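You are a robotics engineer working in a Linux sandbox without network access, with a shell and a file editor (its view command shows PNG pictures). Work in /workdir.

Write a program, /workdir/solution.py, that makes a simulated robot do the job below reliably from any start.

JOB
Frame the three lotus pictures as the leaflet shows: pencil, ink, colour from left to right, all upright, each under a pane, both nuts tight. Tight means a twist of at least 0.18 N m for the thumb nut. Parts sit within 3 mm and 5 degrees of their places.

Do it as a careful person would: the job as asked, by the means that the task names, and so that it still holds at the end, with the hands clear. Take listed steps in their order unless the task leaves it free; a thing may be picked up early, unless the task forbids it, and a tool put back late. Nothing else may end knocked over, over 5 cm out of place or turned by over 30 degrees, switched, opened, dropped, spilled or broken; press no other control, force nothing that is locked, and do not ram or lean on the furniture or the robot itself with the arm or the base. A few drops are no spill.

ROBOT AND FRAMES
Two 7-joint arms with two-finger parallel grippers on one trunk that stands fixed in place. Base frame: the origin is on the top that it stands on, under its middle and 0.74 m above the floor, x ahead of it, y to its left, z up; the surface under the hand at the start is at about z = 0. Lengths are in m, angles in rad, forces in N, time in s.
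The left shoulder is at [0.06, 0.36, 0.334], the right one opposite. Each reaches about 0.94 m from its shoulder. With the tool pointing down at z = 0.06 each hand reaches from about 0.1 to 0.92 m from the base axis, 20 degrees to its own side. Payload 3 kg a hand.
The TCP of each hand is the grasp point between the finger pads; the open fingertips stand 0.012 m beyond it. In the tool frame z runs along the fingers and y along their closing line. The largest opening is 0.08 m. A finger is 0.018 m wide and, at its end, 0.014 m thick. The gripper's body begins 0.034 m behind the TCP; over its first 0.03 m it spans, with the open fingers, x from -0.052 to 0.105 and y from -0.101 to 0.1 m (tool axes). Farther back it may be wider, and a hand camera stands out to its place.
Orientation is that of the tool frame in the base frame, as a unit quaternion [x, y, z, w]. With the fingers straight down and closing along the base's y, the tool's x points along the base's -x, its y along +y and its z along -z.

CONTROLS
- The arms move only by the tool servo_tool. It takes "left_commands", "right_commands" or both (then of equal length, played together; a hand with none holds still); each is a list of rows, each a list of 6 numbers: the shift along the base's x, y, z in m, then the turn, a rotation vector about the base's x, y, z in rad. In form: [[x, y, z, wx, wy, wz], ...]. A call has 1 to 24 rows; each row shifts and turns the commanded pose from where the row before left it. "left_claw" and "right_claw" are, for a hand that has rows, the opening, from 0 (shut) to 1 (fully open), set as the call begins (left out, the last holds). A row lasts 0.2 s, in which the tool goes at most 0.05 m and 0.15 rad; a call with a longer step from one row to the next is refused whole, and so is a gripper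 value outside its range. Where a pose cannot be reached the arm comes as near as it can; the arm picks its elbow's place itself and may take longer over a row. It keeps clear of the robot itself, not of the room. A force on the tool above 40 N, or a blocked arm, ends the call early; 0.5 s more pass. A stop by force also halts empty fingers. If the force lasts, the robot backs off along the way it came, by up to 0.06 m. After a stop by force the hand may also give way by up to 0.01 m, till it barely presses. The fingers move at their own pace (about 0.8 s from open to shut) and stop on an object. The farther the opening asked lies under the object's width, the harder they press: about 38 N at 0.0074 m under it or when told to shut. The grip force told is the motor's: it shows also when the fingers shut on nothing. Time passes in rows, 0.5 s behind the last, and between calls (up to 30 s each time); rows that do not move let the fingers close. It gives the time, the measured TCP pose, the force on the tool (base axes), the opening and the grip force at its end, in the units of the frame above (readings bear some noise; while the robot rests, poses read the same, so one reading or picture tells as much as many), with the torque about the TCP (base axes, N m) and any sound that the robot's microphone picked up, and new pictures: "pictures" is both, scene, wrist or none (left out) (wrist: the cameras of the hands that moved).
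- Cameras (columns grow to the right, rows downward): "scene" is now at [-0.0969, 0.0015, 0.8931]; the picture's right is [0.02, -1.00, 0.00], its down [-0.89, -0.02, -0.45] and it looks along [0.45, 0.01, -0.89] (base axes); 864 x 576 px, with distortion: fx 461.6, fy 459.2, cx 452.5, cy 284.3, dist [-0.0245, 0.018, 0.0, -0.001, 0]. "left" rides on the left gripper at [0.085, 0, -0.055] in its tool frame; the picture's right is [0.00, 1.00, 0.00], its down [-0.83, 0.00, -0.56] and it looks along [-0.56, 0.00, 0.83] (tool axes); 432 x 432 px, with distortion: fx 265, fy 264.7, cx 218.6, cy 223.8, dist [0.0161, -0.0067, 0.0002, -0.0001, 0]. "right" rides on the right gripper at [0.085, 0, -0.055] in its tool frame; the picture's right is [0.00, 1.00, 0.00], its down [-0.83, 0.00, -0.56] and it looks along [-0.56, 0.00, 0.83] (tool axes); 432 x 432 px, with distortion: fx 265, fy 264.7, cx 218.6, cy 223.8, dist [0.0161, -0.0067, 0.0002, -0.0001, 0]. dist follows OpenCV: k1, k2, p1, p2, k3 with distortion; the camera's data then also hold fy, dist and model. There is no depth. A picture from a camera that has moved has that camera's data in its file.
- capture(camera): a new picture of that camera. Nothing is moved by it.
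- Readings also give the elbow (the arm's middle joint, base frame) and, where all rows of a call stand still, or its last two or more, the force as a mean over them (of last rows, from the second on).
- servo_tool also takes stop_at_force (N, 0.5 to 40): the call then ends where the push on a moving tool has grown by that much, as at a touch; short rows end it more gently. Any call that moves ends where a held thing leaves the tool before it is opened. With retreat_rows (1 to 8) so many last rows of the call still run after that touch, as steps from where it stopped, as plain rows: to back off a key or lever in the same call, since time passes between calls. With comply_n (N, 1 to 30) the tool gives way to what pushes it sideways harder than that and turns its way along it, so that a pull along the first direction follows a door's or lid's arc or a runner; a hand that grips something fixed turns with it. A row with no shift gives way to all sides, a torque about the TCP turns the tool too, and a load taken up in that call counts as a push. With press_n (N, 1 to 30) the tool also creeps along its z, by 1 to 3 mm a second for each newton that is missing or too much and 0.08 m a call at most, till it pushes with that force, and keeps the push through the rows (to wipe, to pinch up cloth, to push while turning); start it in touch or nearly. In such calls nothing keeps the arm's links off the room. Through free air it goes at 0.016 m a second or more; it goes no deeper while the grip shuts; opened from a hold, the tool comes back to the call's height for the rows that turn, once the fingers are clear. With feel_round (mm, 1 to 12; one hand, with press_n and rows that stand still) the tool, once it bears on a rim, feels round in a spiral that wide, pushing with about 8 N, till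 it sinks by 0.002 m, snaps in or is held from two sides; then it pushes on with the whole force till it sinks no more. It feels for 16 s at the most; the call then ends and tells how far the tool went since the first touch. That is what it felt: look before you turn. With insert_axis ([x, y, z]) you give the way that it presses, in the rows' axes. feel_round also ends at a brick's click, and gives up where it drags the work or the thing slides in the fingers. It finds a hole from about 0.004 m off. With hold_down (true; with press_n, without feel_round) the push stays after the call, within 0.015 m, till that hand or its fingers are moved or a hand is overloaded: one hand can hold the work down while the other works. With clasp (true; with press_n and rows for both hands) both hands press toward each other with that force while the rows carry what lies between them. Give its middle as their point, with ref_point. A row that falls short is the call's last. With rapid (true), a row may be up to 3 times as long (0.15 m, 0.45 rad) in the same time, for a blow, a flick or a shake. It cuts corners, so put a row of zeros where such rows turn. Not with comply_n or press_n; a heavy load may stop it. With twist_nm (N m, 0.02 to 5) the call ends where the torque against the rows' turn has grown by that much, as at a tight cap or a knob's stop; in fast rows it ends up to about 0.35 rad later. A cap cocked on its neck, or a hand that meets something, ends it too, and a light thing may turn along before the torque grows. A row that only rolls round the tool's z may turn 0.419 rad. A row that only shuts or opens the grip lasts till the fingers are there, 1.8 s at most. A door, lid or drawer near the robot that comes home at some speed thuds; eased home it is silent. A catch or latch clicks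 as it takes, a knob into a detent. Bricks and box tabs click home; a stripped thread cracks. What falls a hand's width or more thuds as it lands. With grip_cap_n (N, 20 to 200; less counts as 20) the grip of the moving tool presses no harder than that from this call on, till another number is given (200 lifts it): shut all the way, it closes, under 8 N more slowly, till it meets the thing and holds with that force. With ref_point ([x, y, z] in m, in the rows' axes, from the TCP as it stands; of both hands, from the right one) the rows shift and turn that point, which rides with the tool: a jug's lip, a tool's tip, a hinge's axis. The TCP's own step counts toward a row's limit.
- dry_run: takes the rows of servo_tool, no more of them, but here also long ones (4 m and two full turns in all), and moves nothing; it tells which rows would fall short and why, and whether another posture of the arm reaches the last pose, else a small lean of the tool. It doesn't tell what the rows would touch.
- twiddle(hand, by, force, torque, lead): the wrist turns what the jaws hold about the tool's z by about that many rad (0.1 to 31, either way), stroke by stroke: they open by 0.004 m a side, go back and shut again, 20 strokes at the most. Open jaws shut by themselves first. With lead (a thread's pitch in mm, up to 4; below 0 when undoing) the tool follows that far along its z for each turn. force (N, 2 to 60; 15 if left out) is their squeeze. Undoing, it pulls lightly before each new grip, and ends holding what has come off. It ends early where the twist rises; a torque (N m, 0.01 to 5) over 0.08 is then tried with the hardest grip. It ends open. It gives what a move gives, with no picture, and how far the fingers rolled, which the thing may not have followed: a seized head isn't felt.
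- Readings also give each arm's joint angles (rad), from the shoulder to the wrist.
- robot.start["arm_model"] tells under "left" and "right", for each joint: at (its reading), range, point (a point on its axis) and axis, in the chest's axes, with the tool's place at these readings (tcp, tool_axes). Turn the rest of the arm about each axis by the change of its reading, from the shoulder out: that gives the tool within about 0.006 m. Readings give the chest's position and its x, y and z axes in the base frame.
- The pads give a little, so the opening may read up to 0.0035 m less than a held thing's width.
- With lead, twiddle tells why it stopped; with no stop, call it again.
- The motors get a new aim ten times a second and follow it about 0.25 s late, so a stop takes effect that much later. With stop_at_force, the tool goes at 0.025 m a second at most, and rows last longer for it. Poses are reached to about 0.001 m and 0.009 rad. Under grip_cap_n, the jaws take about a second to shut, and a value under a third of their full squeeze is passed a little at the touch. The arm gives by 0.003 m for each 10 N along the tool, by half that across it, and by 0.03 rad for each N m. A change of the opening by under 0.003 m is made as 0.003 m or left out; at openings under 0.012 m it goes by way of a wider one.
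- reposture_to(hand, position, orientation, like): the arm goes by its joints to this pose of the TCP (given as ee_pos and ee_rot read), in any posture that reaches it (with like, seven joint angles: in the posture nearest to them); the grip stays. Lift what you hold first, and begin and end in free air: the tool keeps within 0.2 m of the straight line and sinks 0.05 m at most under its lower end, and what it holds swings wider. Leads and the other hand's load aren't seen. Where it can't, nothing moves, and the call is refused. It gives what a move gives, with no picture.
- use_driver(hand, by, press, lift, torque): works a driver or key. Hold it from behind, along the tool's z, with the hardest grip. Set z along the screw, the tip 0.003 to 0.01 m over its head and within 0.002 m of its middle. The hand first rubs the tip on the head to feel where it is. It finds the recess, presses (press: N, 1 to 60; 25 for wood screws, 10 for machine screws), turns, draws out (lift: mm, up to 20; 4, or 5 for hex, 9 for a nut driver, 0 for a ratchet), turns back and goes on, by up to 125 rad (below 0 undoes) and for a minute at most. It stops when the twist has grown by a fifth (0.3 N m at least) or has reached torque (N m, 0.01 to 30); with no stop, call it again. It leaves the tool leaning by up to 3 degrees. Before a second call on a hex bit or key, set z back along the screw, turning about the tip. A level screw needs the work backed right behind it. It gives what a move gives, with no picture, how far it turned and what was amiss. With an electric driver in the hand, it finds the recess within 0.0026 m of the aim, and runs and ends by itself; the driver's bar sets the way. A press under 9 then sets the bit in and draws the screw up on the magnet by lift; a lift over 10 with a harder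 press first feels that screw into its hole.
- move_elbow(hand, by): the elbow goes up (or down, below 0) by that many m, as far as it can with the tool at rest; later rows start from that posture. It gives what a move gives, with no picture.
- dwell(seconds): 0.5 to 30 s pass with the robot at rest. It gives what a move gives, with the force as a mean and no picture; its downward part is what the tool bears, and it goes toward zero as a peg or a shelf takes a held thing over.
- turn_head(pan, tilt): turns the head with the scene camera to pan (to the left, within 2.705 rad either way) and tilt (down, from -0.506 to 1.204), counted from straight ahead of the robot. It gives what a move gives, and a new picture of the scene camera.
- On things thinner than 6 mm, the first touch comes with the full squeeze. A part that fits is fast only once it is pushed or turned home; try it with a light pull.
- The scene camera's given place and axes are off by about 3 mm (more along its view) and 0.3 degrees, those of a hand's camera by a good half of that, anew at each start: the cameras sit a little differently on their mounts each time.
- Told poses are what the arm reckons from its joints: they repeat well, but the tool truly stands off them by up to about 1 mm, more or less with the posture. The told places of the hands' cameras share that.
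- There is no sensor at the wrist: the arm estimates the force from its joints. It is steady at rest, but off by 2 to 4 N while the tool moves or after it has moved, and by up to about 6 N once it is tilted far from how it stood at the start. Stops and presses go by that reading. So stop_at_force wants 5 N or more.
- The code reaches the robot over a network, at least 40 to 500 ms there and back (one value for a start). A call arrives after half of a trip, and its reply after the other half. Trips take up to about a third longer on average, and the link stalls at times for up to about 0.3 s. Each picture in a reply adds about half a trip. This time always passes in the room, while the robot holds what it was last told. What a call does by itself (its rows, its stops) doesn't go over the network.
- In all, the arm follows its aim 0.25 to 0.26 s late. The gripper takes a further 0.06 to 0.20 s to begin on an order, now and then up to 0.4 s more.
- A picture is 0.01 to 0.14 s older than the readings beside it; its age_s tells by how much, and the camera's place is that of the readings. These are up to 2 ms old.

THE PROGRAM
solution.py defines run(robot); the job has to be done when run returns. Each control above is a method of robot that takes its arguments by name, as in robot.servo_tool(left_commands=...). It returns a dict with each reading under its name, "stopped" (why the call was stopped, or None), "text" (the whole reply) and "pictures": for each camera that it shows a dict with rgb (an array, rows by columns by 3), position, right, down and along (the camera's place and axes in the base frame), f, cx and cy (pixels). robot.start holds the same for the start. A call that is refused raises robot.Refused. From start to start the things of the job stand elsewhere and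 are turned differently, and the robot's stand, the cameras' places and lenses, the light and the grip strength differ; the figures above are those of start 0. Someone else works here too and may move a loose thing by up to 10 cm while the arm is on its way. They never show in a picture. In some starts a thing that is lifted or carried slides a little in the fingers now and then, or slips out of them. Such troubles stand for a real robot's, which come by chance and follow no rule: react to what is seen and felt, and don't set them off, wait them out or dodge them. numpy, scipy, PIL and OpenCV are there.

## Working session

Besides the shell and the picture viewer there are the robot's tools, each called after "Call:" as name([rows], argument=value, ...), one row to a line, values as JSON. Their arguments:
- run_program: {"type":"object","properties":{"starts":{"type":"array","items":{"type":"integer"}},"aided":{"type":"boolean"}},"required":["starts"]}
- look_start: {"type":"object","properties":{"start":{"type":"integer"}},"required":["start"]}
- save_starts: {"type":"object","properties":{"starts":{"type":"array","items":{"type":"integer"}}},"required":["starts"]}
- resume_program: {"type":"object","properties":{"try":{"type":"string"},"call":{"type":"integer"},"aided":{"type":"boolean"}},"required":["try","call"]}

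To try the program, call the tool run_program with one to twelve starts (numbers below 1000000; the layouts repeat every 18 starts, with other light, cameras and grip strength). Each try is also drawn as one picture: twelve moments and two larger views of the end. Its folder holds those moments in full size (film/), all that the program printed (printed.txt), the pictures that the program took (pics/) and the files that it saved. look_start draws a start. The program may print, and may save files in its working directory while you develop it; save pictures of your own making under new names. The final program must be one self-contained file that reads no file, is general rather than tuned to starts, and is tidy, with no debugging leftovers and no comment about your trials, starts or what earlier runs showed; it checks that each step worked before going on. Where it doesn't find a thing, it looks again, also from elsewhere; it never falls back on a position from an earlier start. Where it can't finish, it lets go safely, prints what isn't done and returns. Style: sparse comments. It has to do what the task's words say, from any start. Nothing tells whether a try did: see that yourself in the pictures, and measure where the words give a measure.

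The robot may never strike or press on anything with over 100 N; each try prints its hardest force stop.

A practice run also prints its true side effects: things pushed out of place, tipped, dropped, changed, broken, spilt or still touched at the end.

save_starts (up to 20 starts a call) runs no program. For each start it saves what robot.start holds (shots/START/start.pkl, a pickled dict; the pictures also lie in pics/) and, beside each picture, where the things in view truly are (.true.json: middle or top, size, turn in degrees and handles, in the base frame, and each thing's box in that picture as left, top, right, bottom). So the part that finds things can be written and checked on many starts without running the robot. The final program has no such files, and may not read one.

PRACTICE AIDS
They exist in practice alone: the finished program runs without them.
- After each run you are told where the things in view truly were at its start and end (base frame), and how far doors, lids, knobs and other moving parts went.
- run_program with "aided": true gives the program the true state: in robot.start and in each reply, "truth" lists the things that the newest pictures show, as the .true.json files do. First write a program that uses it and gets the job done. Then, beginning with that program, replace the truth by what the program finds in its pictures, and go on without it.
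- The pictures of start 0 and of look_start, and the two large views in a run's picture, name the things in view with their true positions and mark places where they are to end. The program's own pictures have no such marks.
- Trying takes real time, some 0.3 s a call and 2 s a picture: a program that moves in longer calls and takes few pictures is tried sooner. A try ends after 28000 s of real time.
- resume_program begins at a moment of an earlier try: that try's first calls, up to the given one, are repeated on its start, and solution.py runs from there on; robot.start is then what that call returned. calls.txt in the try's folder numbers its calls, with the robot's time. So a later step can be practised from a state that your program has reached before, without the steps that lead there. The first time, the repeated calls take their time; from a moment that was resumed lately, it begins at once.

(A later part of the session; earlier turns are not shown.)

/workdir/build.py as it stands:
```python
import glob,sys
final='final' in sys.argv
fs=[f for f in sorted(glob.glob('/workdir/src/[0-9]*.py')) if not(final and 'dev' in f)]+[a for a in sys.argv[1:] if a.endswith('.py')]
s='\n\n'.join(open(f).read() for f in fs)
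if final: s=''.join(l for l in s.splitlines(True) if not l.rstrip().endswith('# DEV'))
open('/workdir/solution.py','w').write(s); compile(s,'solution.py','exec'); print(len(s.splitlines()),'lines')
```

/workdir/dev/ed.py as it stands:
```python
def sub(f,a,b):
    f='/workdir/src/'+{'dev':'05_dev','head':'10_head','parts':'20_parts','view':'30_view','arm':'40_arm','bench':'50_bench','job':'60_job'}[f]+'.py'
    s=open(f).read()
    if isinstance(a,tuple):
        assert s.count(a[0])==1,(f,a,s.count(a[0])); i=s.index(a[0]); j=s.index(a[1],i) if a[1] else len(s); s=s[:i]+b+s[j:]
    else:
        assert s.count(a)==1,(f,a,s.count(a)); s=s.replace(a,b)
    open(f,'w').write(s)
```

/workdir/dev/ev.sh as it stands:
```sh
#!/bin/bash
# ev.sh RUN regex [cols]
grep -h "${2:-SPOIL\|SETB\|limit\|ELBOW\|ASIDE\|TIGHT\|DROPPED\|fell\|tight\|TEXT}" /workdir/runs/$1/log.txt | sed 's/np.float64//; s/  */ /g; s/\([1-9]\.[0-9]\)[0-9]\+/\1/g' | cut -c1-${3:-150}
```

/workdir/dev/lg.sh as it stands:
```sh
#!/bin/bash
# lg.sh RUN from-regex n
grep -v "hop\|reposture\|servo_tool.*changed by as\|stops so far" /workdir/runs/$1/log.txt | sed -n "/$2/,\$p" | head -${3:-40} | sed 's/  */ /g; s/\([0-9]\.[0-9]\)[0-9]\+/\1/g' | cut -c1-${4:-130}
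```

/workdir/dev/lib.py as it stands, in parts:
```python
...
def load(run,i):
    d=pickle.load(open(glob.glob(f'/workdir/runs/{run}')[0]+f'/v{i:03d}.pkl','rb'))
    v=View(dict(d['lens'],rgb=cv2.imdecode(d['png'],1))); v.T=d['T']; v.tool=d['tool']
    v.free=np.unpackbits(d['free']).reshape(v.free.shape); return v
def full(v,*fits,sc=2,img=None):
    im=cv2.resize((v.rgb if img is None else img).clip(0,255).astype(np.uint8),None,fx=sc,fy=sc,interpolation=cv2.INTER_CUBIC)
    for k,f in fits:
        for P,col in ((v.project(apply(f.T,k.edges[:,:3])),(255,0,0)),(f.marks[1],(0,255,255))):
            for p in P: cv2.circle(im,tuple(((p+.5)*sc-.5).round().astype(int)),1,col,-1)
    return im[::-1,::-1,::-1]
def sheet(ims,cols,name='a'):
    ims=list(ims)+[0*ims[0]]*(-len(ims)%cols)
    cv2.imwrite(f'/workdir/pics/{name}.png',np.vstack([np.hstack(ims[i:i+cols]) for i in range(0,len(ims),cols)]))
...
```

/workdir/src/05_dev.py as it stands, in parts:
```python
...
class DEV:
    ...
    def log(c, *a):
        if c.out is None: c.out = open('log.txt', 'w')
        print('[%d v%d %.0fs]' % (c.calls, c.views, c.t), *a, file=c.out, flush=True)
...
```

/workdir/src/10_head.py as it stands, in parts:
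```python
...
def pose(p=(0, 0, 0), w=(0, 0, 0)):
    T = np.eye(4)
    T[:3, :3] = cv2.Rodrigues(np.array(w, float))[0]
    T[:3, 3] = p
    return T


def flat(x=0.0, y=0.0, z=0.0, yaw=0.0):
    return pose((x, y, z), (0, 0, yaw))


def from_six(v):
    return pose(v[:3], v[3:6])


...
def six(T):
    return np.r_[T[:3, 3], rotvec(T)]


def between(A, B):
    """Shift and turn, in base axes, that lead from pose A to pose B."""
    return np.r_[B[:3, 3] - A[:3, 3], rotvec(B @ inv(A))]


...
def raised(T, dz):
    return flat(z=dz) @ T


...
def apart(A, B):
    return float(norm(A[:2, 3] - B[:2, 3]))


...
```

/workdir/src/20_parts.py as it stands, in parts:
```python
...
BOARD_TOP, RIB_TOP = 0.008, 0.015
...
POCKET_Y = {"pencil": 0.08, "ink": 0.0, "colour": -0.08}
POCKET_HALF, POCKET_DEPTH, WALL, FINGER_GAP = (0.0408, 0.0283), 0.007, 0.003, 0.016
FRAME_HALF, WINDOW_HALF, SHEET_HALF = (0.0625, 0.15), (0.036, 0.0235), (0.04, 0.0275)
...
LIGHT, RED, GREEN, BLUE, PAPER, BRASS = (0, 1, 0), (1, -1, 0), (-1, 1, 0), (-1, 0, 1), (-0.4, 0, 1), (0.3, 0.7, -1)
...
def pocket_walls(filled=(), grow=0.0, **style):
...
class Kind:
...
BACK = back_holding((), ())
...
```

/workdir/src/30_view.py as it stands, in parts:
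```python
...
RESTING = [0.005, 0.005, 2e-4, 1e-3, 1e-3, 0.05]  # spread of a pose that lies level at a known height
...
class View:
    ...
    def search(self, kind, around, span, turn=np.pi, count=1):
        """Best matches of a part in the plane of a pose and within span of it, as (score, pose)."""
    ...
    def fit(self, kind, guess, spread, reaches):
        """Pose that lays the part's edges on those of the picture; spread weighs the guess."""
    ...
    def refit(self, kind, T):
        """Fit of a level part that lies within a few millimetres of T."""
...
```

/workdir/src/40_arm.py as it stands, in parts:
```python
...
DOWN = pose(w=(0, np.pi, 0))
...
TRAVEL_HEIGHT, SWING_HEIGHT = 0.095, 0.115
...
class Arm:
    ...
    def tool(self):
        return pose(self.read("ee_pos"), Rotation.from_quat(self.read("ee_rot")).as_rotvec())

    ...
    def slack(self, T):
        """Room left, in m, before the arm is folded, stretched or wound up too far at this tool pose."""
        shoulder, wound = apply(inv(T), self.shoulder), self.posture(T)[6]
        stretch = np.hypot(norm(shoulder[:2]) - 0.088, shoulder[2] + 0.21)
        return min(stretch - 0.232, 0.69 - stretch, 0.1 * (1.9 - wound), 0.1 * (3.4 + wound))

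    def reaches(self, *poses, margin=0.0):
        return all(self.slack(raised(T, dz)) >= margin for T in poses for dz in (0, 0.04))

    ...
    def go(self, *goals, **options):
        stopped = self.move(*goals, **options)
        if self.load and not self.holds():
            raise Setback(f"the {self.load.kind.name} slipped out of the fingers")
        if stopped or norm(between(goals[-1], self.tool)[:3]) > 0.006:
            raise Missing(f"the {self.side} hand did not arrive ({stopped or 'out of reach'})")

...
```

Call:
run_program(starts=[0,1,3,5])

```text
start 0: the program ran to its end; ended at 1946 s after 1005 calls; force stops 0; side effects: none; picture: runs/020_start0/film.png
truly, at the start (base frame, m): frame back middle [0.27, 0.03, 0.029], turned -90.0 degrees; pencil picture middle [0.4, 0.245, 0.017], turned -90.0 degrees; acrylic pane middle [0.4, -0.184, 0.017], turned -91.0 degrees; ink picture middle [0.27, 0.35, 0.017], turned -90.0 degrees; acrylic pane middle [0.27, -0.29, 0.017], turned -90.0 degrees; colour picture middle [0.27, 0.245, 0.017], turned -90.0 degrees; acrylic pane middle [0.27, -0.185, 0.017], turned -90.0 degrees; frame front middle [0.434, -0.087, 0.022], turned -97.0 degrees; thumb nut middle [0.373, 0.429, 0.015], turned 157.0 degrees; thumb nut middle [0.321, -0.359, 0.015], turned 127.0 degrees; framing leaflet middle [0.625, 0.03, 0.133], turned -90.0 degrees; framing board middle [0.355, 0.03, 0.008], turned -90.0 degrees
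truly, at the end (base frame, m): frame back middle [0.27, 0.029, 0.029], turned -90.0 degrees; pencil picture middle [0.271, 0.109, 0.022], turned -90.0 degrees; acrylic pane middle [0.271, 0.108, 0.026], turned -90.0 degrees; ink picture middle [0.271, 0.029, 0.022], turned -90.0 degrees; acrylic pane middle [0.271, -0.051, 0.026], turned -90.0 degrees; colour picture middle [0.271, -0.051, 0.022], turned -90.0 degrees; acrylic pane middle [0.271, 0.029, 0.026], turned -90.0 degrees; frame front middle [0.436, 0.031, 0.02], turned -90.0 degrees; thumb nut middle [0.373, 0.429, 0.015], turned 157.0 degrees; thumb nut middle [0.321, -0.359, 0.015], turned 127.0 degrees
Setback: the pane slipped out of the fingers
Setback: the frame is not where it was
Setback: the frame is not where it was
Setback: the frame is not where it was
Setback: the frame is not where it was
Setback: the frame is not where it was
Setback: the frame is not where it was
Setback: the frame is not where it was
Setback: the frame is not where it was
Setback: the frame is not where it was
Setback: the frame is not where it was
Setback: the frame is not where it was
Setback: the frame is not where it was
Setback: the frame is not where it was
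Setback: the frame is not where it was
Setback: the front slipped out of the fingers
Setback: the frame is not where it was
Setback: the frame is not where it was
Setback: the front does not go in
Setback: the frame is not where it was
Setback: the frame is not where it was
Not done: frame front, thumb nut, thumb nut

start 1: the program ran to its end; ended at 1775 s after 1156 calls; force stops 1, the hardest at 44 N; side effects: none; picture: runs/020_start1/film.png
truly, at the start (base frame, m): frame back middle [0.27, 0.03, 0.029], turned -90.0 degrees; pencil picture middle [0.4, 0.245, 0.017], turned -90.0 degrees; acrylic pane middle [0.4, -0.185, 0.017], turned -90.0 degrees; ink picture middle [0.27, 0.35, 0.017], turned -90.0 degrees; acrylic pane middle [0.27, -0.29, 0.017], turned -90.0 degrees; colour picture middle [0.27, 0.245, 0.017], turned -90.0 degrees; acrylic pane middle [0.27, -0.185, 0.017], turned -90.0 degrees; frame front middle [0.432, 0.059, 0.02], turned 85.0 degrees; thumb nut middle [0.352, 0.381, 0.015], turned -78.0 degrees; thumb nut middle [0.437, -0.251, 0.015], turned -25.0 degrees; framing leaflet middle [0.625, 0.03, 0.133], turned -90.0 degrees; framing board middle [0.355, 0.03, 0.008], turned -90.0 degrees
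truly, at the end (base frame, m): frame back middle [0.221, 0.03, 0.029], turned -106.0 degrees; pencil picture middle [0.243, 0.108, 0.022], turned -106.0 degrees; acrylic pane middle [0.243, 0.107, 0.026], turned -106.0 degrees; ink picture middle [0.221, 0.031, 0.022], turned -106.0 degrees; acrylic pane middle [0.2, -0.046, 0.026], turned -106.0 degrees; colour picture middle [0.199, -0.047, 0.022], turned -106.0 degrees; acrylic pane middle [0.222, 0.03, 0.026], turned -106.0 degrees; frame front middle [0.437, 0.033, 0.02], turned 90.0 degrees; thumb nut middle [0.352, 0.381, 0.015], turned -78.0 degrees; thumb nut middle [0.437, -0.251, 0.015], turned -25.0 degrees
Setback: the picture slipped out of the fingers
Setback: the frame is not where it was
Setback: the frame is not where it was
Setback: the frame is not where it was
Setback: the frame is not where it was
Setback: the frame is not where it was
Setback: the frame is not where it was
Setback: the left hand did not arrive (stopped in row 5 (left hand): the force on the tool passed its limit at 44 N (the readings are from after the stop); the commanded pose is now the measured one)
Setback: the frame is not where it was
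Setback: the frame is not where it was
Setback: the frame is not where it was
Setback: the frame is not where it was
Setback: the front slipped out of the fingers
Setback: the frame is not where it was
Setback: the frame is not where it was
Setback: the frame is not where it was
Setback: the frame is not where it was
Setback: the frame is not where it was
Setback: the frame is not where it was
Setback: the frame is not where it was
Setback: the frame is not where it was
Not done: frame front, thumb nut, thumb nut

start 3: the program ran to its end; ended at 1515 s after 628 calls; force stops 1, the hardest at 40 N; side effects: none; picture: runs/020_start3/film.png
truly, at the start (base frame, m): frame back middle [0.228, 0.048, 0.029], turned 100.0 degrees; pencil picture middle [0.385, 0.245, 0.017], turned -93.0 degrees; acrylic pane middle [0.363, -0.184, 0.017], turned -93.0 degrees; ink picture middle [0.261, 0.357, 0.017], turned -93.0 degrees; acrylic pane middle [0.228, -0.282, 0.017], turned -93.0 degrees; colour picture middle [0.255, 0.252, 0.017], turned -93.0 degrees; acrylic pane middle [0.234, -0.177, 0.017], turned -93.0 degrees; frame front middle [0.409, 0.029, 0.02], turned -93.0 degrees; thumb nut middle [0.411, 0.312, 0.015], turned 83.0 degrees; thumb nut middle [0.389, -0.244, 0.015], turned -9.0 degrees; framing leaflet middle [0.635, 0.019, 0.133], turned -90.0 degrees
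truly, at the end (base frame, m): frame back middle [0.25, 0.029, 0.029], turned 84.0 degrees; pencil picture middle [0.259, 0.11, 0.022], turned -96.0 degrees; acrylic pane middle [0.259, 0.109, 0.026], turned -96.0 degrees; ink picture middle [0.251, 0.03, 0.022], turned -96.0 degrees; acrylic pane middle [0.243, -0.05, 0.026], turned -96.0 degrees; colour picture middle [0.243, -0.05, 0.022], turned -95.0 degrees; acrylic pane middle [0.251, 0.03, 0.026], turned -96.0 degrees; frame front middle [0.251, 0.029, 0.032], turned -96.0 degrees; thumb nut middle [0.264, 0.161, 0.044], turned 56.0 degrees; thumb nut middle [0.237, -0.102, 0.044], turned -15.0 degrees
Setback: the left hand did not arrive (stopped in row 1 (left hand): the force on the tool passed its limit at 40 N (the readings are from after the stop); the commanded pose is now the measured one)
Setback: the frame is not where it was
Setback: the right hand did not arrive (out of reach)
Setback: the right hand did not arrive (out of reach)
The pictures are framed.

start 5: the program ran to its end; ended at 2375 s after 1175 calls; force stops 1, the hardest at 40 N; side effects: none; picture: runs/020_start5/film.png
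truly, at the start (base frame, m): frame back middle [0.187, 0.049, 0.029], turned -72.0 degrees; pencil picture middle [0.392, 0.245, 0.017], turned -92.0 degrees; acrylic pane middle [0.378, -0.185, 0.017], turned -92.0 degrees; ink picture middle [0.265, 0.354, 0.017], turned -92.0 degrees; acrylic pane middle [0.244, -0.286, 0.017], turned -92.0 degrees; colour picture middle [0.262, 0.249, 0.017], turned -92.0 degrees; acrylic pane middle [0.248, -0.181, 0.017], turned -92.0 degrees; frame front middle [0.42, 0.029, 0.02], turned -92.0 degrees; thumb nut middle [0.323, 0.426, 0.015], turned 93.0 degrees; thumb nut middle [0.392, -0.252, 0.015], turned -30.0 degrees; framing leaflet middle [0.625, 0.03, 0.133], turned -90.0 degrees; framing board middle [0.34, 0.031, 0.008], turned -92.0 degrees
truly, at the end (base frame, m): frame back middle [0.249, 0.005, 0.029], turned -90.0 degrees; pencil picture middle [0.25, 0.085, 0.022], turned -90.0 degrees; acrylic pane middle [0.25, 0.085, 0.026], turned -90.0 degrees; ink picture middle [0.25, 0.005, 0.022], turned -91.0 degrees; acrylic pane middle [0.249, -0.075, 0.026], turned -90.0 degrees; colour picture middle [0.25, -0.075, 0.022], turned -90.0 degrees; acrylic pane middle [0.25, 0.005, 0.026], turned -90.0 degrees; frame front middle [0.419, 0.019, 0.02], turned -92.0 degrees; thumb nut middle [0.331, 0.412, 0.015], turned 93.0 degrees; thumb nut middle [0.394, -0.267, 0.015], turned -31.0 degrees
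Setback: the left hand did not arrive (stopped in row 1 (left hand): the force on the tool passed its limit at 40 N (the readings are from after the stop); the commanded pose is now the measured one)
Setback: the frame is not where it was
Setback: the frame is not where it was
Setback: the frame is not where it was
Setback: the frame is not where it was
Setback: the frame is not where it was
Setback: the frame is not where it was
Setback: the frame is not where it was
Setback: the frame is not where it was
Setback: the frame is not where it was
Setback: the frame is not where it was
Setback: the front is not seen in the hand
Setback: the frame is not where it was
Setback: the frame is not where it was
Setback: the frame is not where it was
Setback: the frame is not where it was
Setback: the frame is not where it was
Setback: the frame is not where it was
Setback: the frame is not where it was
Setback: the frame is not where it was
Setback: the frame is not where it was
Not done: frame front, thumb nut, thumb nut
```

```bash
cd /workdir; for r in 0 1 5; do grep -m2 "frame is not" runs/020_start$r/log.txt | cut -c1-40; done; for r in 1 3 5; do grep -B5 "SETB.*limit" runs/020_start$r/log.txt | sed 's/  */ /g; s/\([0-9]\.[0-9]\)[0-9]\+/\1/g' | cut -c1-130; echo; done;  grep -m1 -B5 "out of reach" runs/020_start3/log.txt | sed 's/  */ /g' | cut -c1-330
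```

```text
[338 v47 628s] SETBACK the frame is not 
[362 v51 678s] SETBACK the frame is not 
[344 v47 503s] SETBACK the frame is not 
[389 v53 579s] SETBACK the frame is not 
[375 v46 729s] SETBACK the frame is not 
[432 v52 842s] SETBACK the frame is not 
[582 v78 884s] frame again [-2.8 3.5 0.0 -0. -0.0 35.7] 0.6 17
[585 v78 891s] hop [-0.3 0.0 -2.3 5.5 -2.3 4.3] 0.7
[587 v78 893s] hop [ 0.1 0.4 -1.9 1.8 -0.4 6.8] 1.3
[589 v78 896s] hop [-0.3 0.3 -1.9 -1.6 3.4 -2.7] 0.8
[591 v78 898s] servo_tool left [263.9 86.2 68.4] F [0.8, -1.9, -2.0] [0.2 0.2 0.2] w 0.0 stopped in row 5 (left hand): the force o
[591 v78 898s] SETBACK the left hand did not arrive (stopped in row 5 (left hand): the force on the tool passed its limit at 44 N 

[84 v19 162s] hop [ 0.2 -0.3 -0.3 1.8 -1.4 -4.7] 0.5
[86 v19 165s] hop [-0.7 -0.2 0.1 1.8 -1.4 -4.7] 0.8
[88 v19 168s] hop [ 0.1 0.0 0.0 -8.0 7.1 4.0] 0.2
[89 v19 171s] servo_tool left [253.6 116.5 35.5] F [-1.1, 0.2, -0.8] [-0.0 -0.0 -0.0] w 0.0 stopped in row 12 (left hand): the for
[90 v19 173s] servo_tool left [253.9 116.6 35.3] F [-0.9, -0.5, -0.9] [-0.0 0.0 -0.1 ] w 0.0 stopped in row 1 (left hand): the for
[90 v19 173s] SETBACK the left hand did not arrive (stopped in row 1 (left hand): the force on the tool passed its limit at 40 N (

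[183 v28 353s] sight left picture [254.7 -46.3 23.9 0. 0. -31.7] moved [ 0.2 -1.6 -0.9 2.1 -0.3 1.8] 1.0
[183 v28 353s] off picture 0.6 [-0.0 -0.0 -0.0 -0.0]
[186 v28 362s] servo_tool left [281.9 -47.4 39.8] F [0.7, 0.8, 0.0] [ 0.0 -0.1 0.0] w 0.0 stopped in row 13 (left hand): the force
[190 v28 370s] servo_tool left [227.3 -45.6 41.9] F [-0.9, 1.3, 3.0] [-0.0 -0.1 0.0] w 0.0 stopped in row 14 (left hand): the forc
[195 v28 377s] servo_tool left [228.4 -44.9 39.1] F [1.7, 0.0, 0.4] [-0.0 -0.1 -0.1 ] w 0.0 stopped in row 1 (left hand): the forc
[195 v28 377s] SETBACK the left hand did not arrive (stopped in row 1 (left hand): the force on the tool passed its limit at 40 N 

[536 v63 1169s] ['stops so far: 1, the hardest at 40 N']
[538 v64 1171s] sight left nut [410.84 312.14 20.97 0. -0.02 -74.23] moved [ 0.07 2.92 -0.03 0. -0.02 0.04] 0.96
[538 v64 1171s] BRING nut right
[540 v64 1176s] reposture_to left [420. 380.5 360. ] F [0.4, 1.8, -0.2] [-0.05 -0.61 -0.01 2.58 0. 1.17 -0.05] w 0.08 
[540 v64 1176s] ['stops so far: 1, the hardest at 40 N']
[542 v64 1182s] TEXT ['right hand out of reach, approached as far as the arm can: row 19 (row 19: the arm would meet the other arm; short by 0.027 m and 0.0 rad)', 'stops so far: 1, the hardest at 40 N'] [0.4114, 0.2512, 0.1193] [0.684, 0.792, 0.452, 1.536, -0.401, 0.909, 1.344]
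```

```bash
cd /workdir/dev && grep -h -A12 "BRING front" ../runs/0{18,19,20}*/log.txt | grep "frame again" | awk '{printf "%s/%s ",$(NF-1),$NF}'; cat > t5.py <<'E'
from lib import *
ims=[]
for r,i,T in (('020_start0',47,flat(.27,.029,.027)),('020_start1',47,flat(.27,.031,.027)),('020_start5',46,flat(.25,.03,.027,-.03))):
    v=load(r,i); k=BACK
    f=v.refit(k,T); print(six(f.T)*1e3,f.support,len(f.marks[0]),v.tool[:3,3]*1e3)
    ims.append(full(v,(k,f),sc=1.2))
sheet(ims,3)
E
python t5.py
```

```text
0.50/7 0.50/7 0.50/7 0.50/7 0.85/23 0.65/18 0.70/19 0.67/19 0.55/15 0.73/26 0.74/20 0.55/15 0.67/19 0.67/23 0.67/19 0.55/15 0.67/20 0.57/18 0.67/18 0.83/23 0.83/17 0.67/22 0.67/23 0.83/22 0.67/20 0.67/21 0.63/16 0.80/22 0.67/22 0.83/24 0.67/21 0.80/22 0.83/22 0.67/21 0.80/21 0.67/18 0.60/16 0.67/18 0.90/24 0.67/21 0.65/17 0.67/17 [276.49  29.58  26.98  -0.06   0.02  -0.89] 0.5 15 [394.58  70.75  50.04]
[272.72  32.28  27.02   0.    -0.01   0.66] 0.6086956521739131 20 [389.46  72.28  50.52]
[251.22  32.42  27.06  -0.02  -0.05  -9.84] 0.47619047619047616 17 [368.28  57.7   50.6 ]
```

View /workdir/pics/a.png

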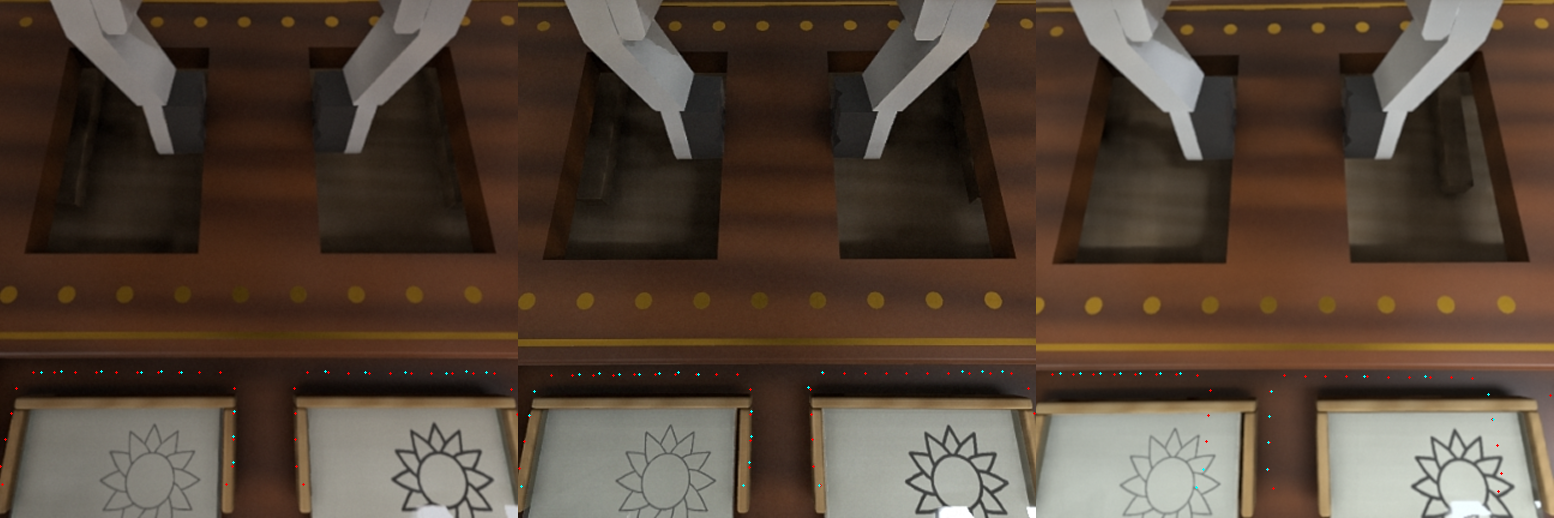

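```bash
cd /workdir/dev && for r in ../runs/0{18,19,20}*; do grep -h -A12 "BRING pane" $r/log.txt | grep -m3 "frame again" | sed 's/.*again *\[//; s/\].*//' | awk '{printf "(%.1f %.1f %.0f) ",$1,$2,$6}'; echo -n " | ";  grep -h -A12 "BRING front" $r/log.txt | grep -m2 " hold" | sed 's/.*hold *\[//; s/\].*//' | awk '{printf "(%.1f %.1f %.1f %.0f %.0f %.0f) ",$1,$2,$3,$4,$5,$6}'; echo; done; grep -h "seated front" ../runs/0{18,19,20}*/log.txt | sed 's/.*front *\[//; s/\].*//' | awk '{printf "%.1f ",$3}'; echo; grep -h "seated nut" ../runs/0{18,19,20}*/log.txt | sed 's/.*nut *\[//; s/\].*//' | awk '{printf "%.1f ",$3}'; echo; grep -h "seated p" ../runs/020*/log.txt | sed 's/.*seated [a-z]* *\[//; s/\].*//' | awk '{printf "%.1f ",$3}'
```

```text
(0.4 -0.2 -1) (0.4 0.1 1) (-0.1 0.3 0)  | (0.4 -0.3 -0.4 1 3 -0) 
(0.3 -0.4 -0) (0.1 -0.2 -1) (-0.3 0.2 -1)  | (-0.1 0.4 0.2 2 -3 1) 
(0.1 0.3 0) (0.1 0.1 1) (0.2 0.4 1)  | 
(0.2 0.4 0) (-0.2 0.3 1) (-0.3 0.4 1)  | 
(0.2 0.6 -1) (0.4 0.4 -1) (0.2 0.7 -1)  | (0.0 -0.1 -0.0 1 -1 -1) 
(0.1 0.3 -0) (0.1 0.3 -1) (-0.1 0.3 0)  | (-0.3 0.7 0.2 0 -1 0) (-0.4 -0.2 0.3 0 -1 1) 
(0.4 -0.0 0) (0.3 0.1 -1) (0.2 0.1 -1)  | (-0.2 0.6 0.1 1 0 -2) 
(0.4 -0.3 0) (0.2 -0.2 -1) (-0.1 -0.1 -2)  | (0.1 0.5 0.3 1 -2 -0) (0.0 0.2 0.1 1 -1 0) 
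(0.1 0.2 2) (0.3 0.5 -1) (0.7 0.5 2)  | (0.2 0.7 0.1 0 3 -1) (0.1 -0.0 -0.0 4 -0 -0) 
(-0.4 0.5 -0) (-0.1 0.7 -1) (0.3 0.4 1)  | (0.0 0.7 0.0 -1 1 1) (0.3 -0.1 0.1 -1 2 0) 
(-0.4 0.1 0) (0.0 0.1 1) (0.1 0.3 -1)  | (-0.0 0.5 0.6 -0 -2 0) (-0.2 0.6 0.3 -1 -1 1) 
0.3 0.9 1.0 0.2 23.0 23.1 22.8 23.1 22.7 22.8 16.7 22.8 23.0 22.9 23.0 22.8 22.1 20.1 21.2 22.2 22.4 22.5 22.7 22.7 22.4 22.6 22.6 21.8 22.6 22.5 21.4 20.9 22.7 22.8 22.4 22.7 19.8 20.9 22.5 2.1 22.2 22.2 22.2 22.0 22.2 0.3 17.8 22.6 22.7 22.9 22.8 22.8 22.5 22.5 22.7 22.9 22.9 23.0 22.6 22.7 22.7 22.7 22.8 22.8 22.9 22.7 22.7 22.7 
0.2 0.4 0.3 0.9 0.6 -0.7 1.0 6.2 
0.5 0.6 0.6 0.2 -0.2 -0.2 0.2 0.4 0.1 0.1 0.1 0.2 -0.3 0.2 -0.2 -0.0 0.1 0.2 0.4 0.5 0.9 0.1 -0.1 0.3 
```

```bash
cd /workdir/dev && cat > t5.py <<'E'
from lib import *
import re
ims=[]
K=replace(BACK,colour=BRASS,edges=pocket_walls(depth=POCKET_DEPTH))
K2=replace(BACK,colour=(0,1,-1),edges=pocket_walls(depth=POCKET_DEPTH))
for r,i,T in (('020_start0',47,flat(.27,.029,.027)),('020_start1',47,flat(.27,.031,.027)),('020_start5',46,flat(.25,.02,.027,-.01))):
  v=load(r,i)
  for k in (BACK,K2,K):
    f=v.refit(k,T); print(six(f.T)*1e3,round(f.support,2),len(f.marks[0]))
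  ims.append(full(v,(k,f),sc=2.5)[750:])
  f=v.fit(BACK,f.T,RESTING,(2,2));  print(' >',six(f.T)*1e3,round(f.support,2),len(f.marks[0]))
sheet(ims,1)
for r in ('020_start0','020_start3','020_start5'):
  for l in open(f'../runs/{r}/log.txt'):
    m=re.search(r'v(\d+) .*sight \w+ back \[(.*?)\]',l)
    if m and int(m[1])>14:
        T=from_six(np.array(m[2].split(),float)/1e3)
        for i in (int(m[1]),int(m[1])+2):
            v=load(r,i); print(i,*[f'{between(T,f.T)[[0,1,5]]*1e3} {f.support:.2f} {len(f.marks[0])}' for f in (v.refit(k,T) for k in (BACK,K))],end=' | ')
        print()
E
python t5.py
```

```text
[276.49  29.58  26.98  -0.06   0.02  -0.89] 0.5 15
[270.34  29.16  26.86  -0.33   0.12   2.63] 0.94 33
[270.34  29.17  26.86  -0.35   0.12   2.65] 0.94 33
 > [270.36  29.37  26.85  -0.39   0.13   5.99] 0.0 4
[272.72  32.28  27.02   0.    -0.01   0.66] 0.61 20
[266.37  32.52  27.06   0.01  -0.04  -4.4 ] 0.94 35
[266.36  32.5   27.04  -0.06  -0.03  -4.16] 0.89 34
 > [266.35  32.78  27.05  -0.02  -0.04 -12.9 ] 0.0 5
[251.96  18.64  26.91   0.04   0.08  -0.37] 0.62 21
[245.14  18.57  27.    -0.     0.01   4.67] 1.0 34
[245.12  18.57  26.99   0.02   0.01   4.64] 1.0 34
 > [245.16  18.22  26.96   0.05   0.05  13.01] 0.0 5
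31 [-0.    0.    0.01] 0.97 110 [-0.19 -0.07  0.06] 0.98 204 | 33 [ 0.48 -0.31  0.15] 1.00 47 [ 0.52 -0.26  0.72] 0.97 92 | 
35 [ 0.01 -0.01 -0.01] 0.99 111 [-0.11 -0.1   0.36] 0.93 198 | 37 [ 0.19 -0.25 -0.54] 1.00 58 [ 0.26 -0.31 -0.8 ] 0.98 106 | 
39 [0.   0.01 0.01] 1.00 112 [-0.13 -0.04  0.06] 0.95 200 | Traceback (most recent call last):
  File "/workdir/dev/t5.py", line 19, in <module>
    v=load(r,i); print(i,*[f'{between(T,f.T)[[0,1,5]]*1e3} {f.support:.2f} {len(f.marks[0])}' for f in (v.refit(k,T) for k in (BACK,K))],end=' | ')
                                                                                ~~~~~~~^^^
IndexError: tuple index out of range
```

View /workdir/pics/a.png

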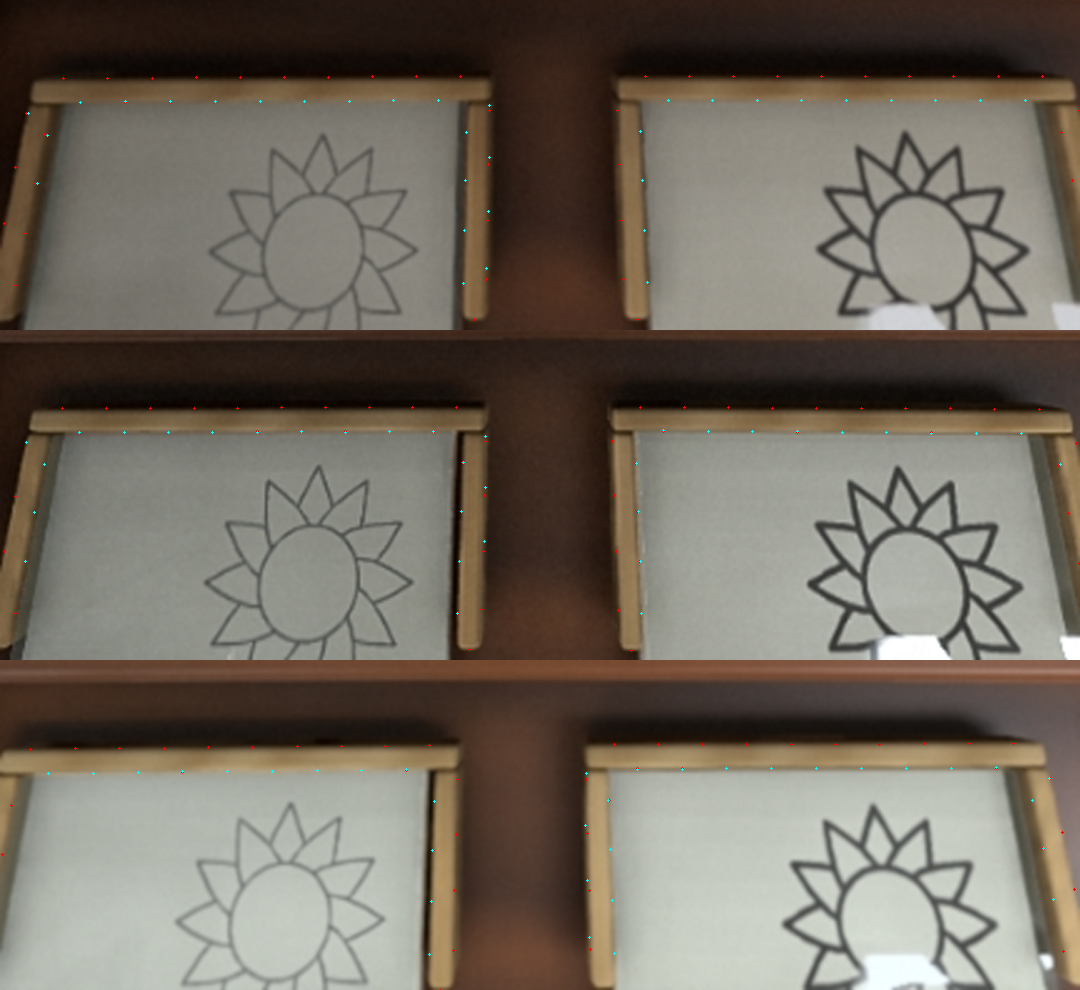

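```bash
cd /workdir/dev && cat > e1.py <<'E'
from ed import sub
sub('parts',('    return Kind("back"','BOARD = '),'''    colour, bare = (YELLOW, ()) if len(panes) == len(POCKET_Y) else (LIGHT, POCKET_Y)
    return Kind("back", FRAME_HALF, 0.019, BOARD_TOP + 0.019, blocks, rough,
                colour, pocket_walls(bare, depth=POCKET_DEPTH))


''')
sub('parts',('LIGHT, RED, GREEN','def outline'),'''LIGHT, RED, GREEN, BLUE, YELLOW = (0, 1, 0), (1, -1, 0), (-1, 1, 0), (-1, 0, 1), (0, 1, -1)
PAPER, BRASS = (-0.4, 0, 1), (0.3, 0.7, -1)


''')
sub('parts','''def pocket_walls(filled=(), grow=0.0, **style):
''','''def pocket_walls(filled=(), grow=0.0, **style):
    """Edges of the pockets' walls, without the inner ones of the pockets named."""
''')
sub('parts','colour, bare = ','colour, outer_only = ')
sub('parts','pocket_walls(bare,','pocket_walls(outer_only,')
sub('arm','self.go(raised(self.aim, -push))','self.go(raised(self.aim, -push), step=0.0005)')
sub('arm','''        return all(self.slack(raised(T, dz)) >= margin for T in poses for dz in (0, 0.04))
''','''        other = flat(PARK[0], -self.sign * PARK[1])
        return all(self.slack(raised(T, dz)) >= 0 and apart(T, other) > 0.17 and self.sign * T[1, 3] > -0.3
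                   for T in poses for dz in (0, 0.04))
''')
sub('arm','def reaches(self, *poses, margin=0.0):','def reaches(self, *poses):')
sub('arm','TRAVEL_HEIGHT, SWING_HEIGHT = 0.095, 0.115','TRAVEL_HEIGHT, SWING_HEIGHT = 0.095, 0.115\nPARK = np.array([0.42, 0.38, 0.36])')
sub('arm','flat(0.42, 0.38 * self.sign, 0.36) @ DOWN','pose(PARK * [1, self.sign, 1]) @ DOWN')
E
python e1.py; cd ..; python build.py; dev/lg.sh 020_start0 "pane slipped" 30 | grep -v "off\|scene\|found" | head -14; dev/ev.sh 020_start1 "proud\|COAX\|slipped" | head -8;  grep -B2 -A6 "seated nut.* 6\.[12]" runs/020_start3/log.txt | sed 's/  */ /g' | cut -c1-260
```

```text
1294 lines
[285 v40 529s] SETBACK the pane slipped out of the fingers
[287 v40 532s] fell [ 303.8 -241.3 11. 0. 0. 2.3]
[291 v41 537s] sight right pane [ 275.5 -280.5 17.9 -0.0 -0.0 2.8] moved [-28.2 -39.1 6.9 -0.0 -0.0 0.5 ] 1.0
[291 v41 537s] BRING pane right
[295 v42 543s] sight right back [269.5 29.7 27.0 -0.0 0.0 3.7] moved [ 0.1 0.0 0.0 -0.1 0.0 -0.1] 0.9
[297 v43 547s] sight right pane [ 275.3 -280.6 17.8 0.0 0.1 1.2] moved [-0.1 -0.1 -0.0 0.0 0.1 -1.5] 1.0
[299 v43 554s] at grip [0.2 0.1 0.4] [ -2.7 0. 12. 500. 0. ] 0.0 0.0
[300 v43 556s] shut 540 17.2
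[304 v44 563s] hold [-0.2 -0.0 0.3 2.5 4.6 -0.2] 1.0 28
[304 v44 563s] frame again [-0.1 -0.1 -0.0 0.1 -0.0 -1.5] 1.0 36
[311 v44 576s] seated pane [ 0.5 0.2 -0.1 1.5 -3.4 3.2 ]
[323 v44 600s] proud [-0.6 -0.8]
[323 v44 600s] LAID colour pane
[330 v45 612s] sight left front [436.1 32.3 25.2 0.0 -0.2 -0.5] moved [ 0.6 0.2 0.0 -0.2 -0.2 -1.5] 1.0
[102 v20 147s] proud [-0.2 -0.3]
[146 v24 211s] proud [-0.2 -0.4]
[160 v27 233s] SETBACK the picture slipped out of the fingers
[200 v31 289s] proud [-0.5 -0.1]
[240 v35 349s] proud [-0. -0.1]
[274 v39 400s] proud [-0.3 -0.2]
[320 v43 467s] proud [-0.4 -0.6]
[791 v102 1213s] SETBACK the front slipped out of the fingers
[604 v73 1305s] hop [-0.15 -0.24 0.27 -6.33 -5.78 3.97] 0.30
[605 v73 1307s] servo_tool right [259.9 163.3 62.4] F [-1.0, 0.7, 3.7] [-0.09 -0.14 0.27] w 0.0246 stopped in row 5 (right hand): the force on the tool changed by as much as was asked; the commanded pose now lies on the row's line, as far along as t
[606 v73 1308s] seated nut [ 0.05 0.24 6.23 6.43 7.78 -3.97]
[607 v73 1311s] servo_tool right [260.3 162.7 57.1] F [-0.8, 1.6, 4.8] [-0.17 -0.25 0.37] w 0.0246 stopped in row 4 (right hand): it sank and bears again, or is held from two sides; the commanded pose is now the measured one
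[607 v73 1311s] ['the right tool went since the first touch: [0.0001, -0.0005, -0.0053]', 'stops so far: 1, the hardest at 40 N', 'stopped in row 4 (right hand): it sank and bears again, or is held from two sides; the commanded pose is now the measured one']
[611 v73 1318s] reposture_to right [289.7 163.1 156.8] F [0.1, 1.3, 3.2] [0.62 0.48 0.45 1.94 0.27 1.03 0.89] w 0.0306 
[611 v73 1318s] ['stops so far: 1, the hardest at 40 N']
[613 v74 1320s] sight right nut [259.23 162.89 57.59 16.21 -29.25 -91.91] moved [ -0.75 -0.1 0.56 10.51 -35.83 -0.22] 1.00
[613 v74 1320s] best front [247.81 31.27 38.56 -6.05 12.52 -93.48] 0.76
```

Call:
run_program(starts=[0,7,8,9])

```text
start 0: the program ran to its end; ended at 1453 s after 587 calls; force stops 0; side effects: none; picture: runs/021_start0/film.png
truly, at the start (base frame, m): frame back middle [0.27, 0.03, 0.029], turned -90.0 degrees; pencil picture middle [0.4, 0.245, 0.017], turned -90.0 degrees; acrylic pane middle [0.4, -0.184, 0.017], turned -91.0 degrees; ink picture middle [0.27, 0.35, 0.017], turned -90.0 degrees; acrylic pane middle [0.27, -0.29, 0.017], turned -90.0 degrees; colour picture middle [0.27, 0.245, 0.017], turned -90.0 degrees; acrylic pane middle [0.27, -0.185, 0.017], turned -90.0 degrees; frame front middle [0.434, -0.087, 0.022], turned -97.0 degrees; thumb nut middle [0.373, 0.429, 0.015], turned 157.0 degrees; thumb nut middle [0.321, -0.359, 0.015], turned 127.0 degrees; framing leaflet middle [0.625, 0.03, 0.133], turned -90.0 degrees; framing board middle [0.355, 0.03, 0.008], turned -90.0 degrees
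truly, at the end (base frame, m): frame back middle [0.268, 0.024, 0.029], turned -91.0 degrees; pencil picture middle [0.27, 0.104, 0.022], turned -91.0 degrees; acrylic pane middle [0.27, 0.104, 0.026], turned -91.0 degrees; ink picture middle [0.269, 0.024, 0.022], turned -91.0 degrees; acrylic pane middle [0.266, -0.057, 0.026], turned -91.0 degrees; colour picture middle [0.267, -0.057, 0.022], turned -91.0 degrees; acrylic pane middle [0.269, 0.024, 0.026], turned -91.0 degrees; frame front middle [0.268, 0.024, 0.032], turned -91.0 degrees; thumb nut middle [0.27, 0.156, 0.044], turned 144.0 degrees; thumb nut middle [0.265, -0.108, 0.044], turned 100.0 degrees
Setback: the picture slipped out of the fingers
Setback: the pane slipped out of the fingers
The pictures are framed.

start 7: the program ran to its end; ended at 1270 s after 533 calls; force stops 0; side effects: none; picture: runs/021_start7/film.png
truly, at the start (base frame, m): frame back middle [0.212, 0.092, 0.029], turned 128.0 degrees; pencil picture middle [0.4, 0.295, 0.017], turned -90.0 degrees; acrylic pane middle [0.4, -0.135, 0.017], turned -90.0 degrees; ink picture middle [0.27, 0.4, 0.017], turned -90.0 degrees; acrylic pane middle [0.27, -0.24, 0.017], turned -90.0 degrees; colour picture middle [0.27, 0.295, 0.017], turned -90.0 degrees; acrylic pane middle [0.27, -0.135, 0.017], turned -90.0 degrees; frame front middle [0.435, 0.08, 0.02], turned -90.0 degrees; thumb nut middle [0.373, 0.389, 0.015], turned -2.0 degrees; thumb nut middle [0.376, -0.203, 0.015], turned -38.0 degrees; framing leaflet middle [0.625, 0.08, 0.133], turned -90.0 degrees; framing board middle [0.355, 0.08, 0.008], turned -90.0 degrees
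truly, at the end (base frame, m): frame back middle [0.271, 0.088, 0.029], turned 89.0 degrees; pencil picture middle [0.273, 0.167, 0.022], turned -91.0 degrees; acrylic pane middle [0.272, 0.167, 0.026], turned -91.0 degrees; ink picture middle [0.272, 0.088, 0.022], turned -91.0 degrees; acrylic pane middle [0.27, 0.007, 0.026], turned -91.0 degrees; colour picture middle [0.271, 0.007, 0.022], turned -91.0 degrees; acrylic pane middle [0.272, 0.088, 0.026], turned -91.0 degrees; frame front middle [0.271, 0.088, 0.032], turned -91.0 degrees; thumb nut middle [0.269, -0.044, 0.044], turned -15.0 degrees; thumb nut middle [0.273, 0.22, 0.044], turned -51.0 degrees
Setback: something is in the way of the nut
Setback: the nut is not where it was
Setback: something is in the way of the nut
The pictures are framed.

start 8: the program ran to its end; ended at 1075 s after 470 calls; force stops 0; side effects: none; picture: runs/021_start8/film.png
truly, at the start (base frame, m): frame back middle [0.182, 0.037, 0.029], turned -96.0 degrees; pencil picture middle [0.384, 0.252, 0.017], turned -92.0 degrees; acrylic pane middle [0.371, -0.178, 0.017], turned -92.0 degrees; ink picture middle [0.258, 0.361, 0.017], turned -92.0 degrees; acrylic pane middle [0.238, -0.279, 0.017], turned -92.0 degrees; colour picture middle [0.254, 0.256, 0.017], turned -92.0 degrees; acrylic pane middle [0.241, -0.174, 0.017], turned -92.0 degrees; frame front middle [0.413, 0.036, 0.02], turned -92.0 degrees; thumb nut middle [0.425, 0.42, 0.015], turned 117.0 degrees; thumb nut middle [0.404, -0.29, 0.015], turned -105.0 degrees; framing leaflet middle [0.631, 0.011, 0.133], turned -90.0 degrees; framing board middle [0.333, 0.038, 0.008], turned -92.0 degrees
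truly, at the end (base frame, m): frame back middle [0.251, 0.033, 0.029], turned -94.0 degrees; pencil picture middle [0.256, 0.112, 0.022], turned -94.0 degrees; acrylic pane middle [0.257, 0.113, 0.026], turned -94.0 degrees; ink picture middle [0.251, 0.032, 0.022], turned -94.0 degrees; acrylic pane middle [0.246, -0.047, 0.026], turned -94.0 degrees; colour picture middle [0.246, -0.048, 0.022], turned -94.0 degrees; acrylic pane middle [0.251, 0.033, 0.026], turned -94.0 degrees; frame front middle [0.25, 0.032, 0.032], turned -94.0 degrees; thumb nut middle [0.26, 0.164, 0.044], turned 92.0 degrees; thumb nut middle [0.242, -0.099, 0.044], turned -131.0 degrees
Setback: the picture slipped out of the fingers
Setback: the picture slipped out of the fingers
Setback: the picture slipped out of the fingers
The pictures are framed.

start 9: the program ran to its end; ended at 1181 s after 571 calls; force stops 0; side effects: none; picture: runs/021_start9/film.png
truly, at the start (base frame, m): frame back middle [0.181, -0.095, 0.029], turned -82.0 degrees; pencil picture middle [0.366, 0.136, 0.017], turned -87.0 degrees; acrylic pane middle [0.389, -0.294, 0.017], turned -87.0 degrees; ink picture middle [0.23, 0.234, 0.017], turned -87.0 degrees; acrylic pane middle [0.264, -0.405, 0.017], turned -87.0 degrees; colour picture middle [0.236, 0.129, 0.017], turned -87.0 degrees; acrylic pane middle [0.259, -0.301, 0.017], turned -87.0 degrees; frame front middle [0.412, -0.077, 0.02], turned -87.0 degrees; thumb nut middle [0.309, 0.343, 0.007], turned -60.0 degrees; thumb nut middle [0.343, -0.46, 0.015], turned 65.0 degrees; framing leaflet middle [0.633, -0.048, 0.133], turned -90.0 degrees; framing board middle [0.332, -0.081, 0.008], turned -87.0 degrees
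truly, at the end (base frame, m): frame back middle [0.257, -0.093, 0.029], turned -83.0 degrees; pencil picture middle [0.247, -0.015, 0.022], turned -83.0 degrees; acrylic pane middle [0.247, -0.015, 0.026], turned -83.0 degrees; ink picture middle [0.257, -0.094, 0.022], turned -83.0 degrees; acrylic pane middle [0.268, -0.173, 0.026], turned -82.0 degrees; colour picture middle [0.267, -0.173, 0.022], turned -83.0 degrees; acrylic pane middle [0.257, -0.094, 0.026], turned -83.0 degrees; frame front middle [0.258, -0.094, 0.032], turned -83.0 degrees; thumb nut middle [0.274, -0.224, 0.044], turned -73.0 degrees; thumb nut middle [0.24, 0.038, 0.044], turned 81.0 degrees
Setback: the picture slipped out of the fingers
Setback: the pane slipped out of the fingers
Setback: the pane slipped out of the fingers
Setback: the pane slipped out of the fingers
Setback: something is in the way of the nut
Setback: something is in the way of the nut
The pictures are framed.
```

```bash
cd /workdir && for r in 0 8 9; do grep "at grip\|shut\| hold\|slipped\|left the" runs/021_start$r/log.txt | grep -v "\['" | grep -B3 slipped | grep -v "slipped\|^--" | sed 's/  */ /g; s/\([0-9]\.[0-9]\)[0-9]\+/\1/g; s/ F \[.*stopped//; s/(.*//; s/\] \[ -2.7.*//; s/ v[0-9]*//' | paste - - - | cut -c1-190; done;  dev/ev.sh "021_start[79]" "at grip\|way of the nut\|sight.*nut\|nut is not" 130 | grep -B2 "way of"
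```

```text
[152 290s] shut 542 17.3	[156 299s] hold [-0.5 -0.6 0.2 -1.2 -1.3 1.8] 1.0 19	[157 302s] servo_tool left [288.6 -47.5 71.5] in row 6 
[217 413s] shut 540 17.5	[221 421s] hold [-0.1 -0.4 0.5 -3.6 -3.3 0.1] 1.0 19	[222 424s] servo_tool right [266.6 111.8 71.2] in row 8 
[70 113s] at grip [ 0.2 -0.0 0.2	[71 114s] shut 540 18.1	[73 117s] servo_tool left [337.2 239.1 43.5] in row 5 
[157 249s] at grip [-0.1 0.0 0.4	[158 251s] shut 540 17.4	[161 256s] servo_tool left [334.7 130.2 50.5] in row 8 
[173 273s] at grip [ 0.1 -0.2 -0.8 	[174 274s] shut 540 17.6	[177 280s] servo_tool left [334.3 4.9 48.6] in row 11 
[111 166s] shut 541 17.3	[115 174s] hold [-1.3 0.8 -0.0 0.4 2.0 1.7] 1.0 19	[122 184s] servo_tool left [253.9 -86.8 42.2] in row 5 
[194 294s] at grip [ 0.3 0.0 -0.1	[195 296s] shut 541 17.6	[198 302s] servo_tool right [335.2 -49.6 49.4] in row 15 
[255 388s] at grip [0.3 0.3 0.0] [ -1.2 0. 12.1 600. 0. ] 0.0 0.0	[256 390s] shut 541 18.1	[259 395s] servo_tool right [ 347.6 -200.8 49.5] in row 6 
[308 469s] at grip [-0.1 -0.0 0.4] [ -1.2 0. 12.1 600. 0. ] 0.0 0.0	[309 470s] shut 541 17.6	[312 476s] servo_tool right [ 347.4 -198.7 50.8] in row 6 
[371 v49 661s] sight right nut [435.6 83. 21.0 -0.01 -0.04 4.0] moved [-0.3 0.35 0.05 -0.01 -0.01 -0.02] 0.96
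[374 v49 670s] at grip [-0.04 0.5 4.1] [-0. 0. 1.6 -0. 0. ] 0.036 0.0
[374 v49 670s] SETBACK something is in the way of the nut
--
[467 v64 994s] sight left nut [436.5 83.0 20.89 -0.01 0.06 -1.7] moved [ 0.07 0.37 -0.07 -0.01 0.07 -0.02] 0.93
[470 v64 1003s] at grip [ 0.49 -0.18 4.2] [-0. 0. 1.6 -0. 0. ] 0.036 0.0
[470 v64 1003s] SETBACK something is in the way of the nut
--
[417 v53 636s] sight right nut [418.9 -74.0 20.92 -0.01 0.02 84.2] moved [ 0.12 -0.39 -0.03 -0.01 0.05 -0.01] 0.93
[420 v53 644s] at grip [0.83 0.84 4.3] [-0. 0. 1.6 -0. 0. ] 0.036 0.0
[420 v53 644s] SETBACK something is in the way of the nut
--
[434 v56 665s] sight left nut [419.6 -72.8 20.91 -0.01 0.04 55.7] moved [ 0.31 0.42 -0.05 -0.01 0.06 0. ] 1.0
[437 v56 673s] at grip [-0.2 0.02 4.7] [-0. 0. 1.6 -0. 0. ] 0.036 0.0
[437 v56 673s] SETBACK something is in the way of the nut
```

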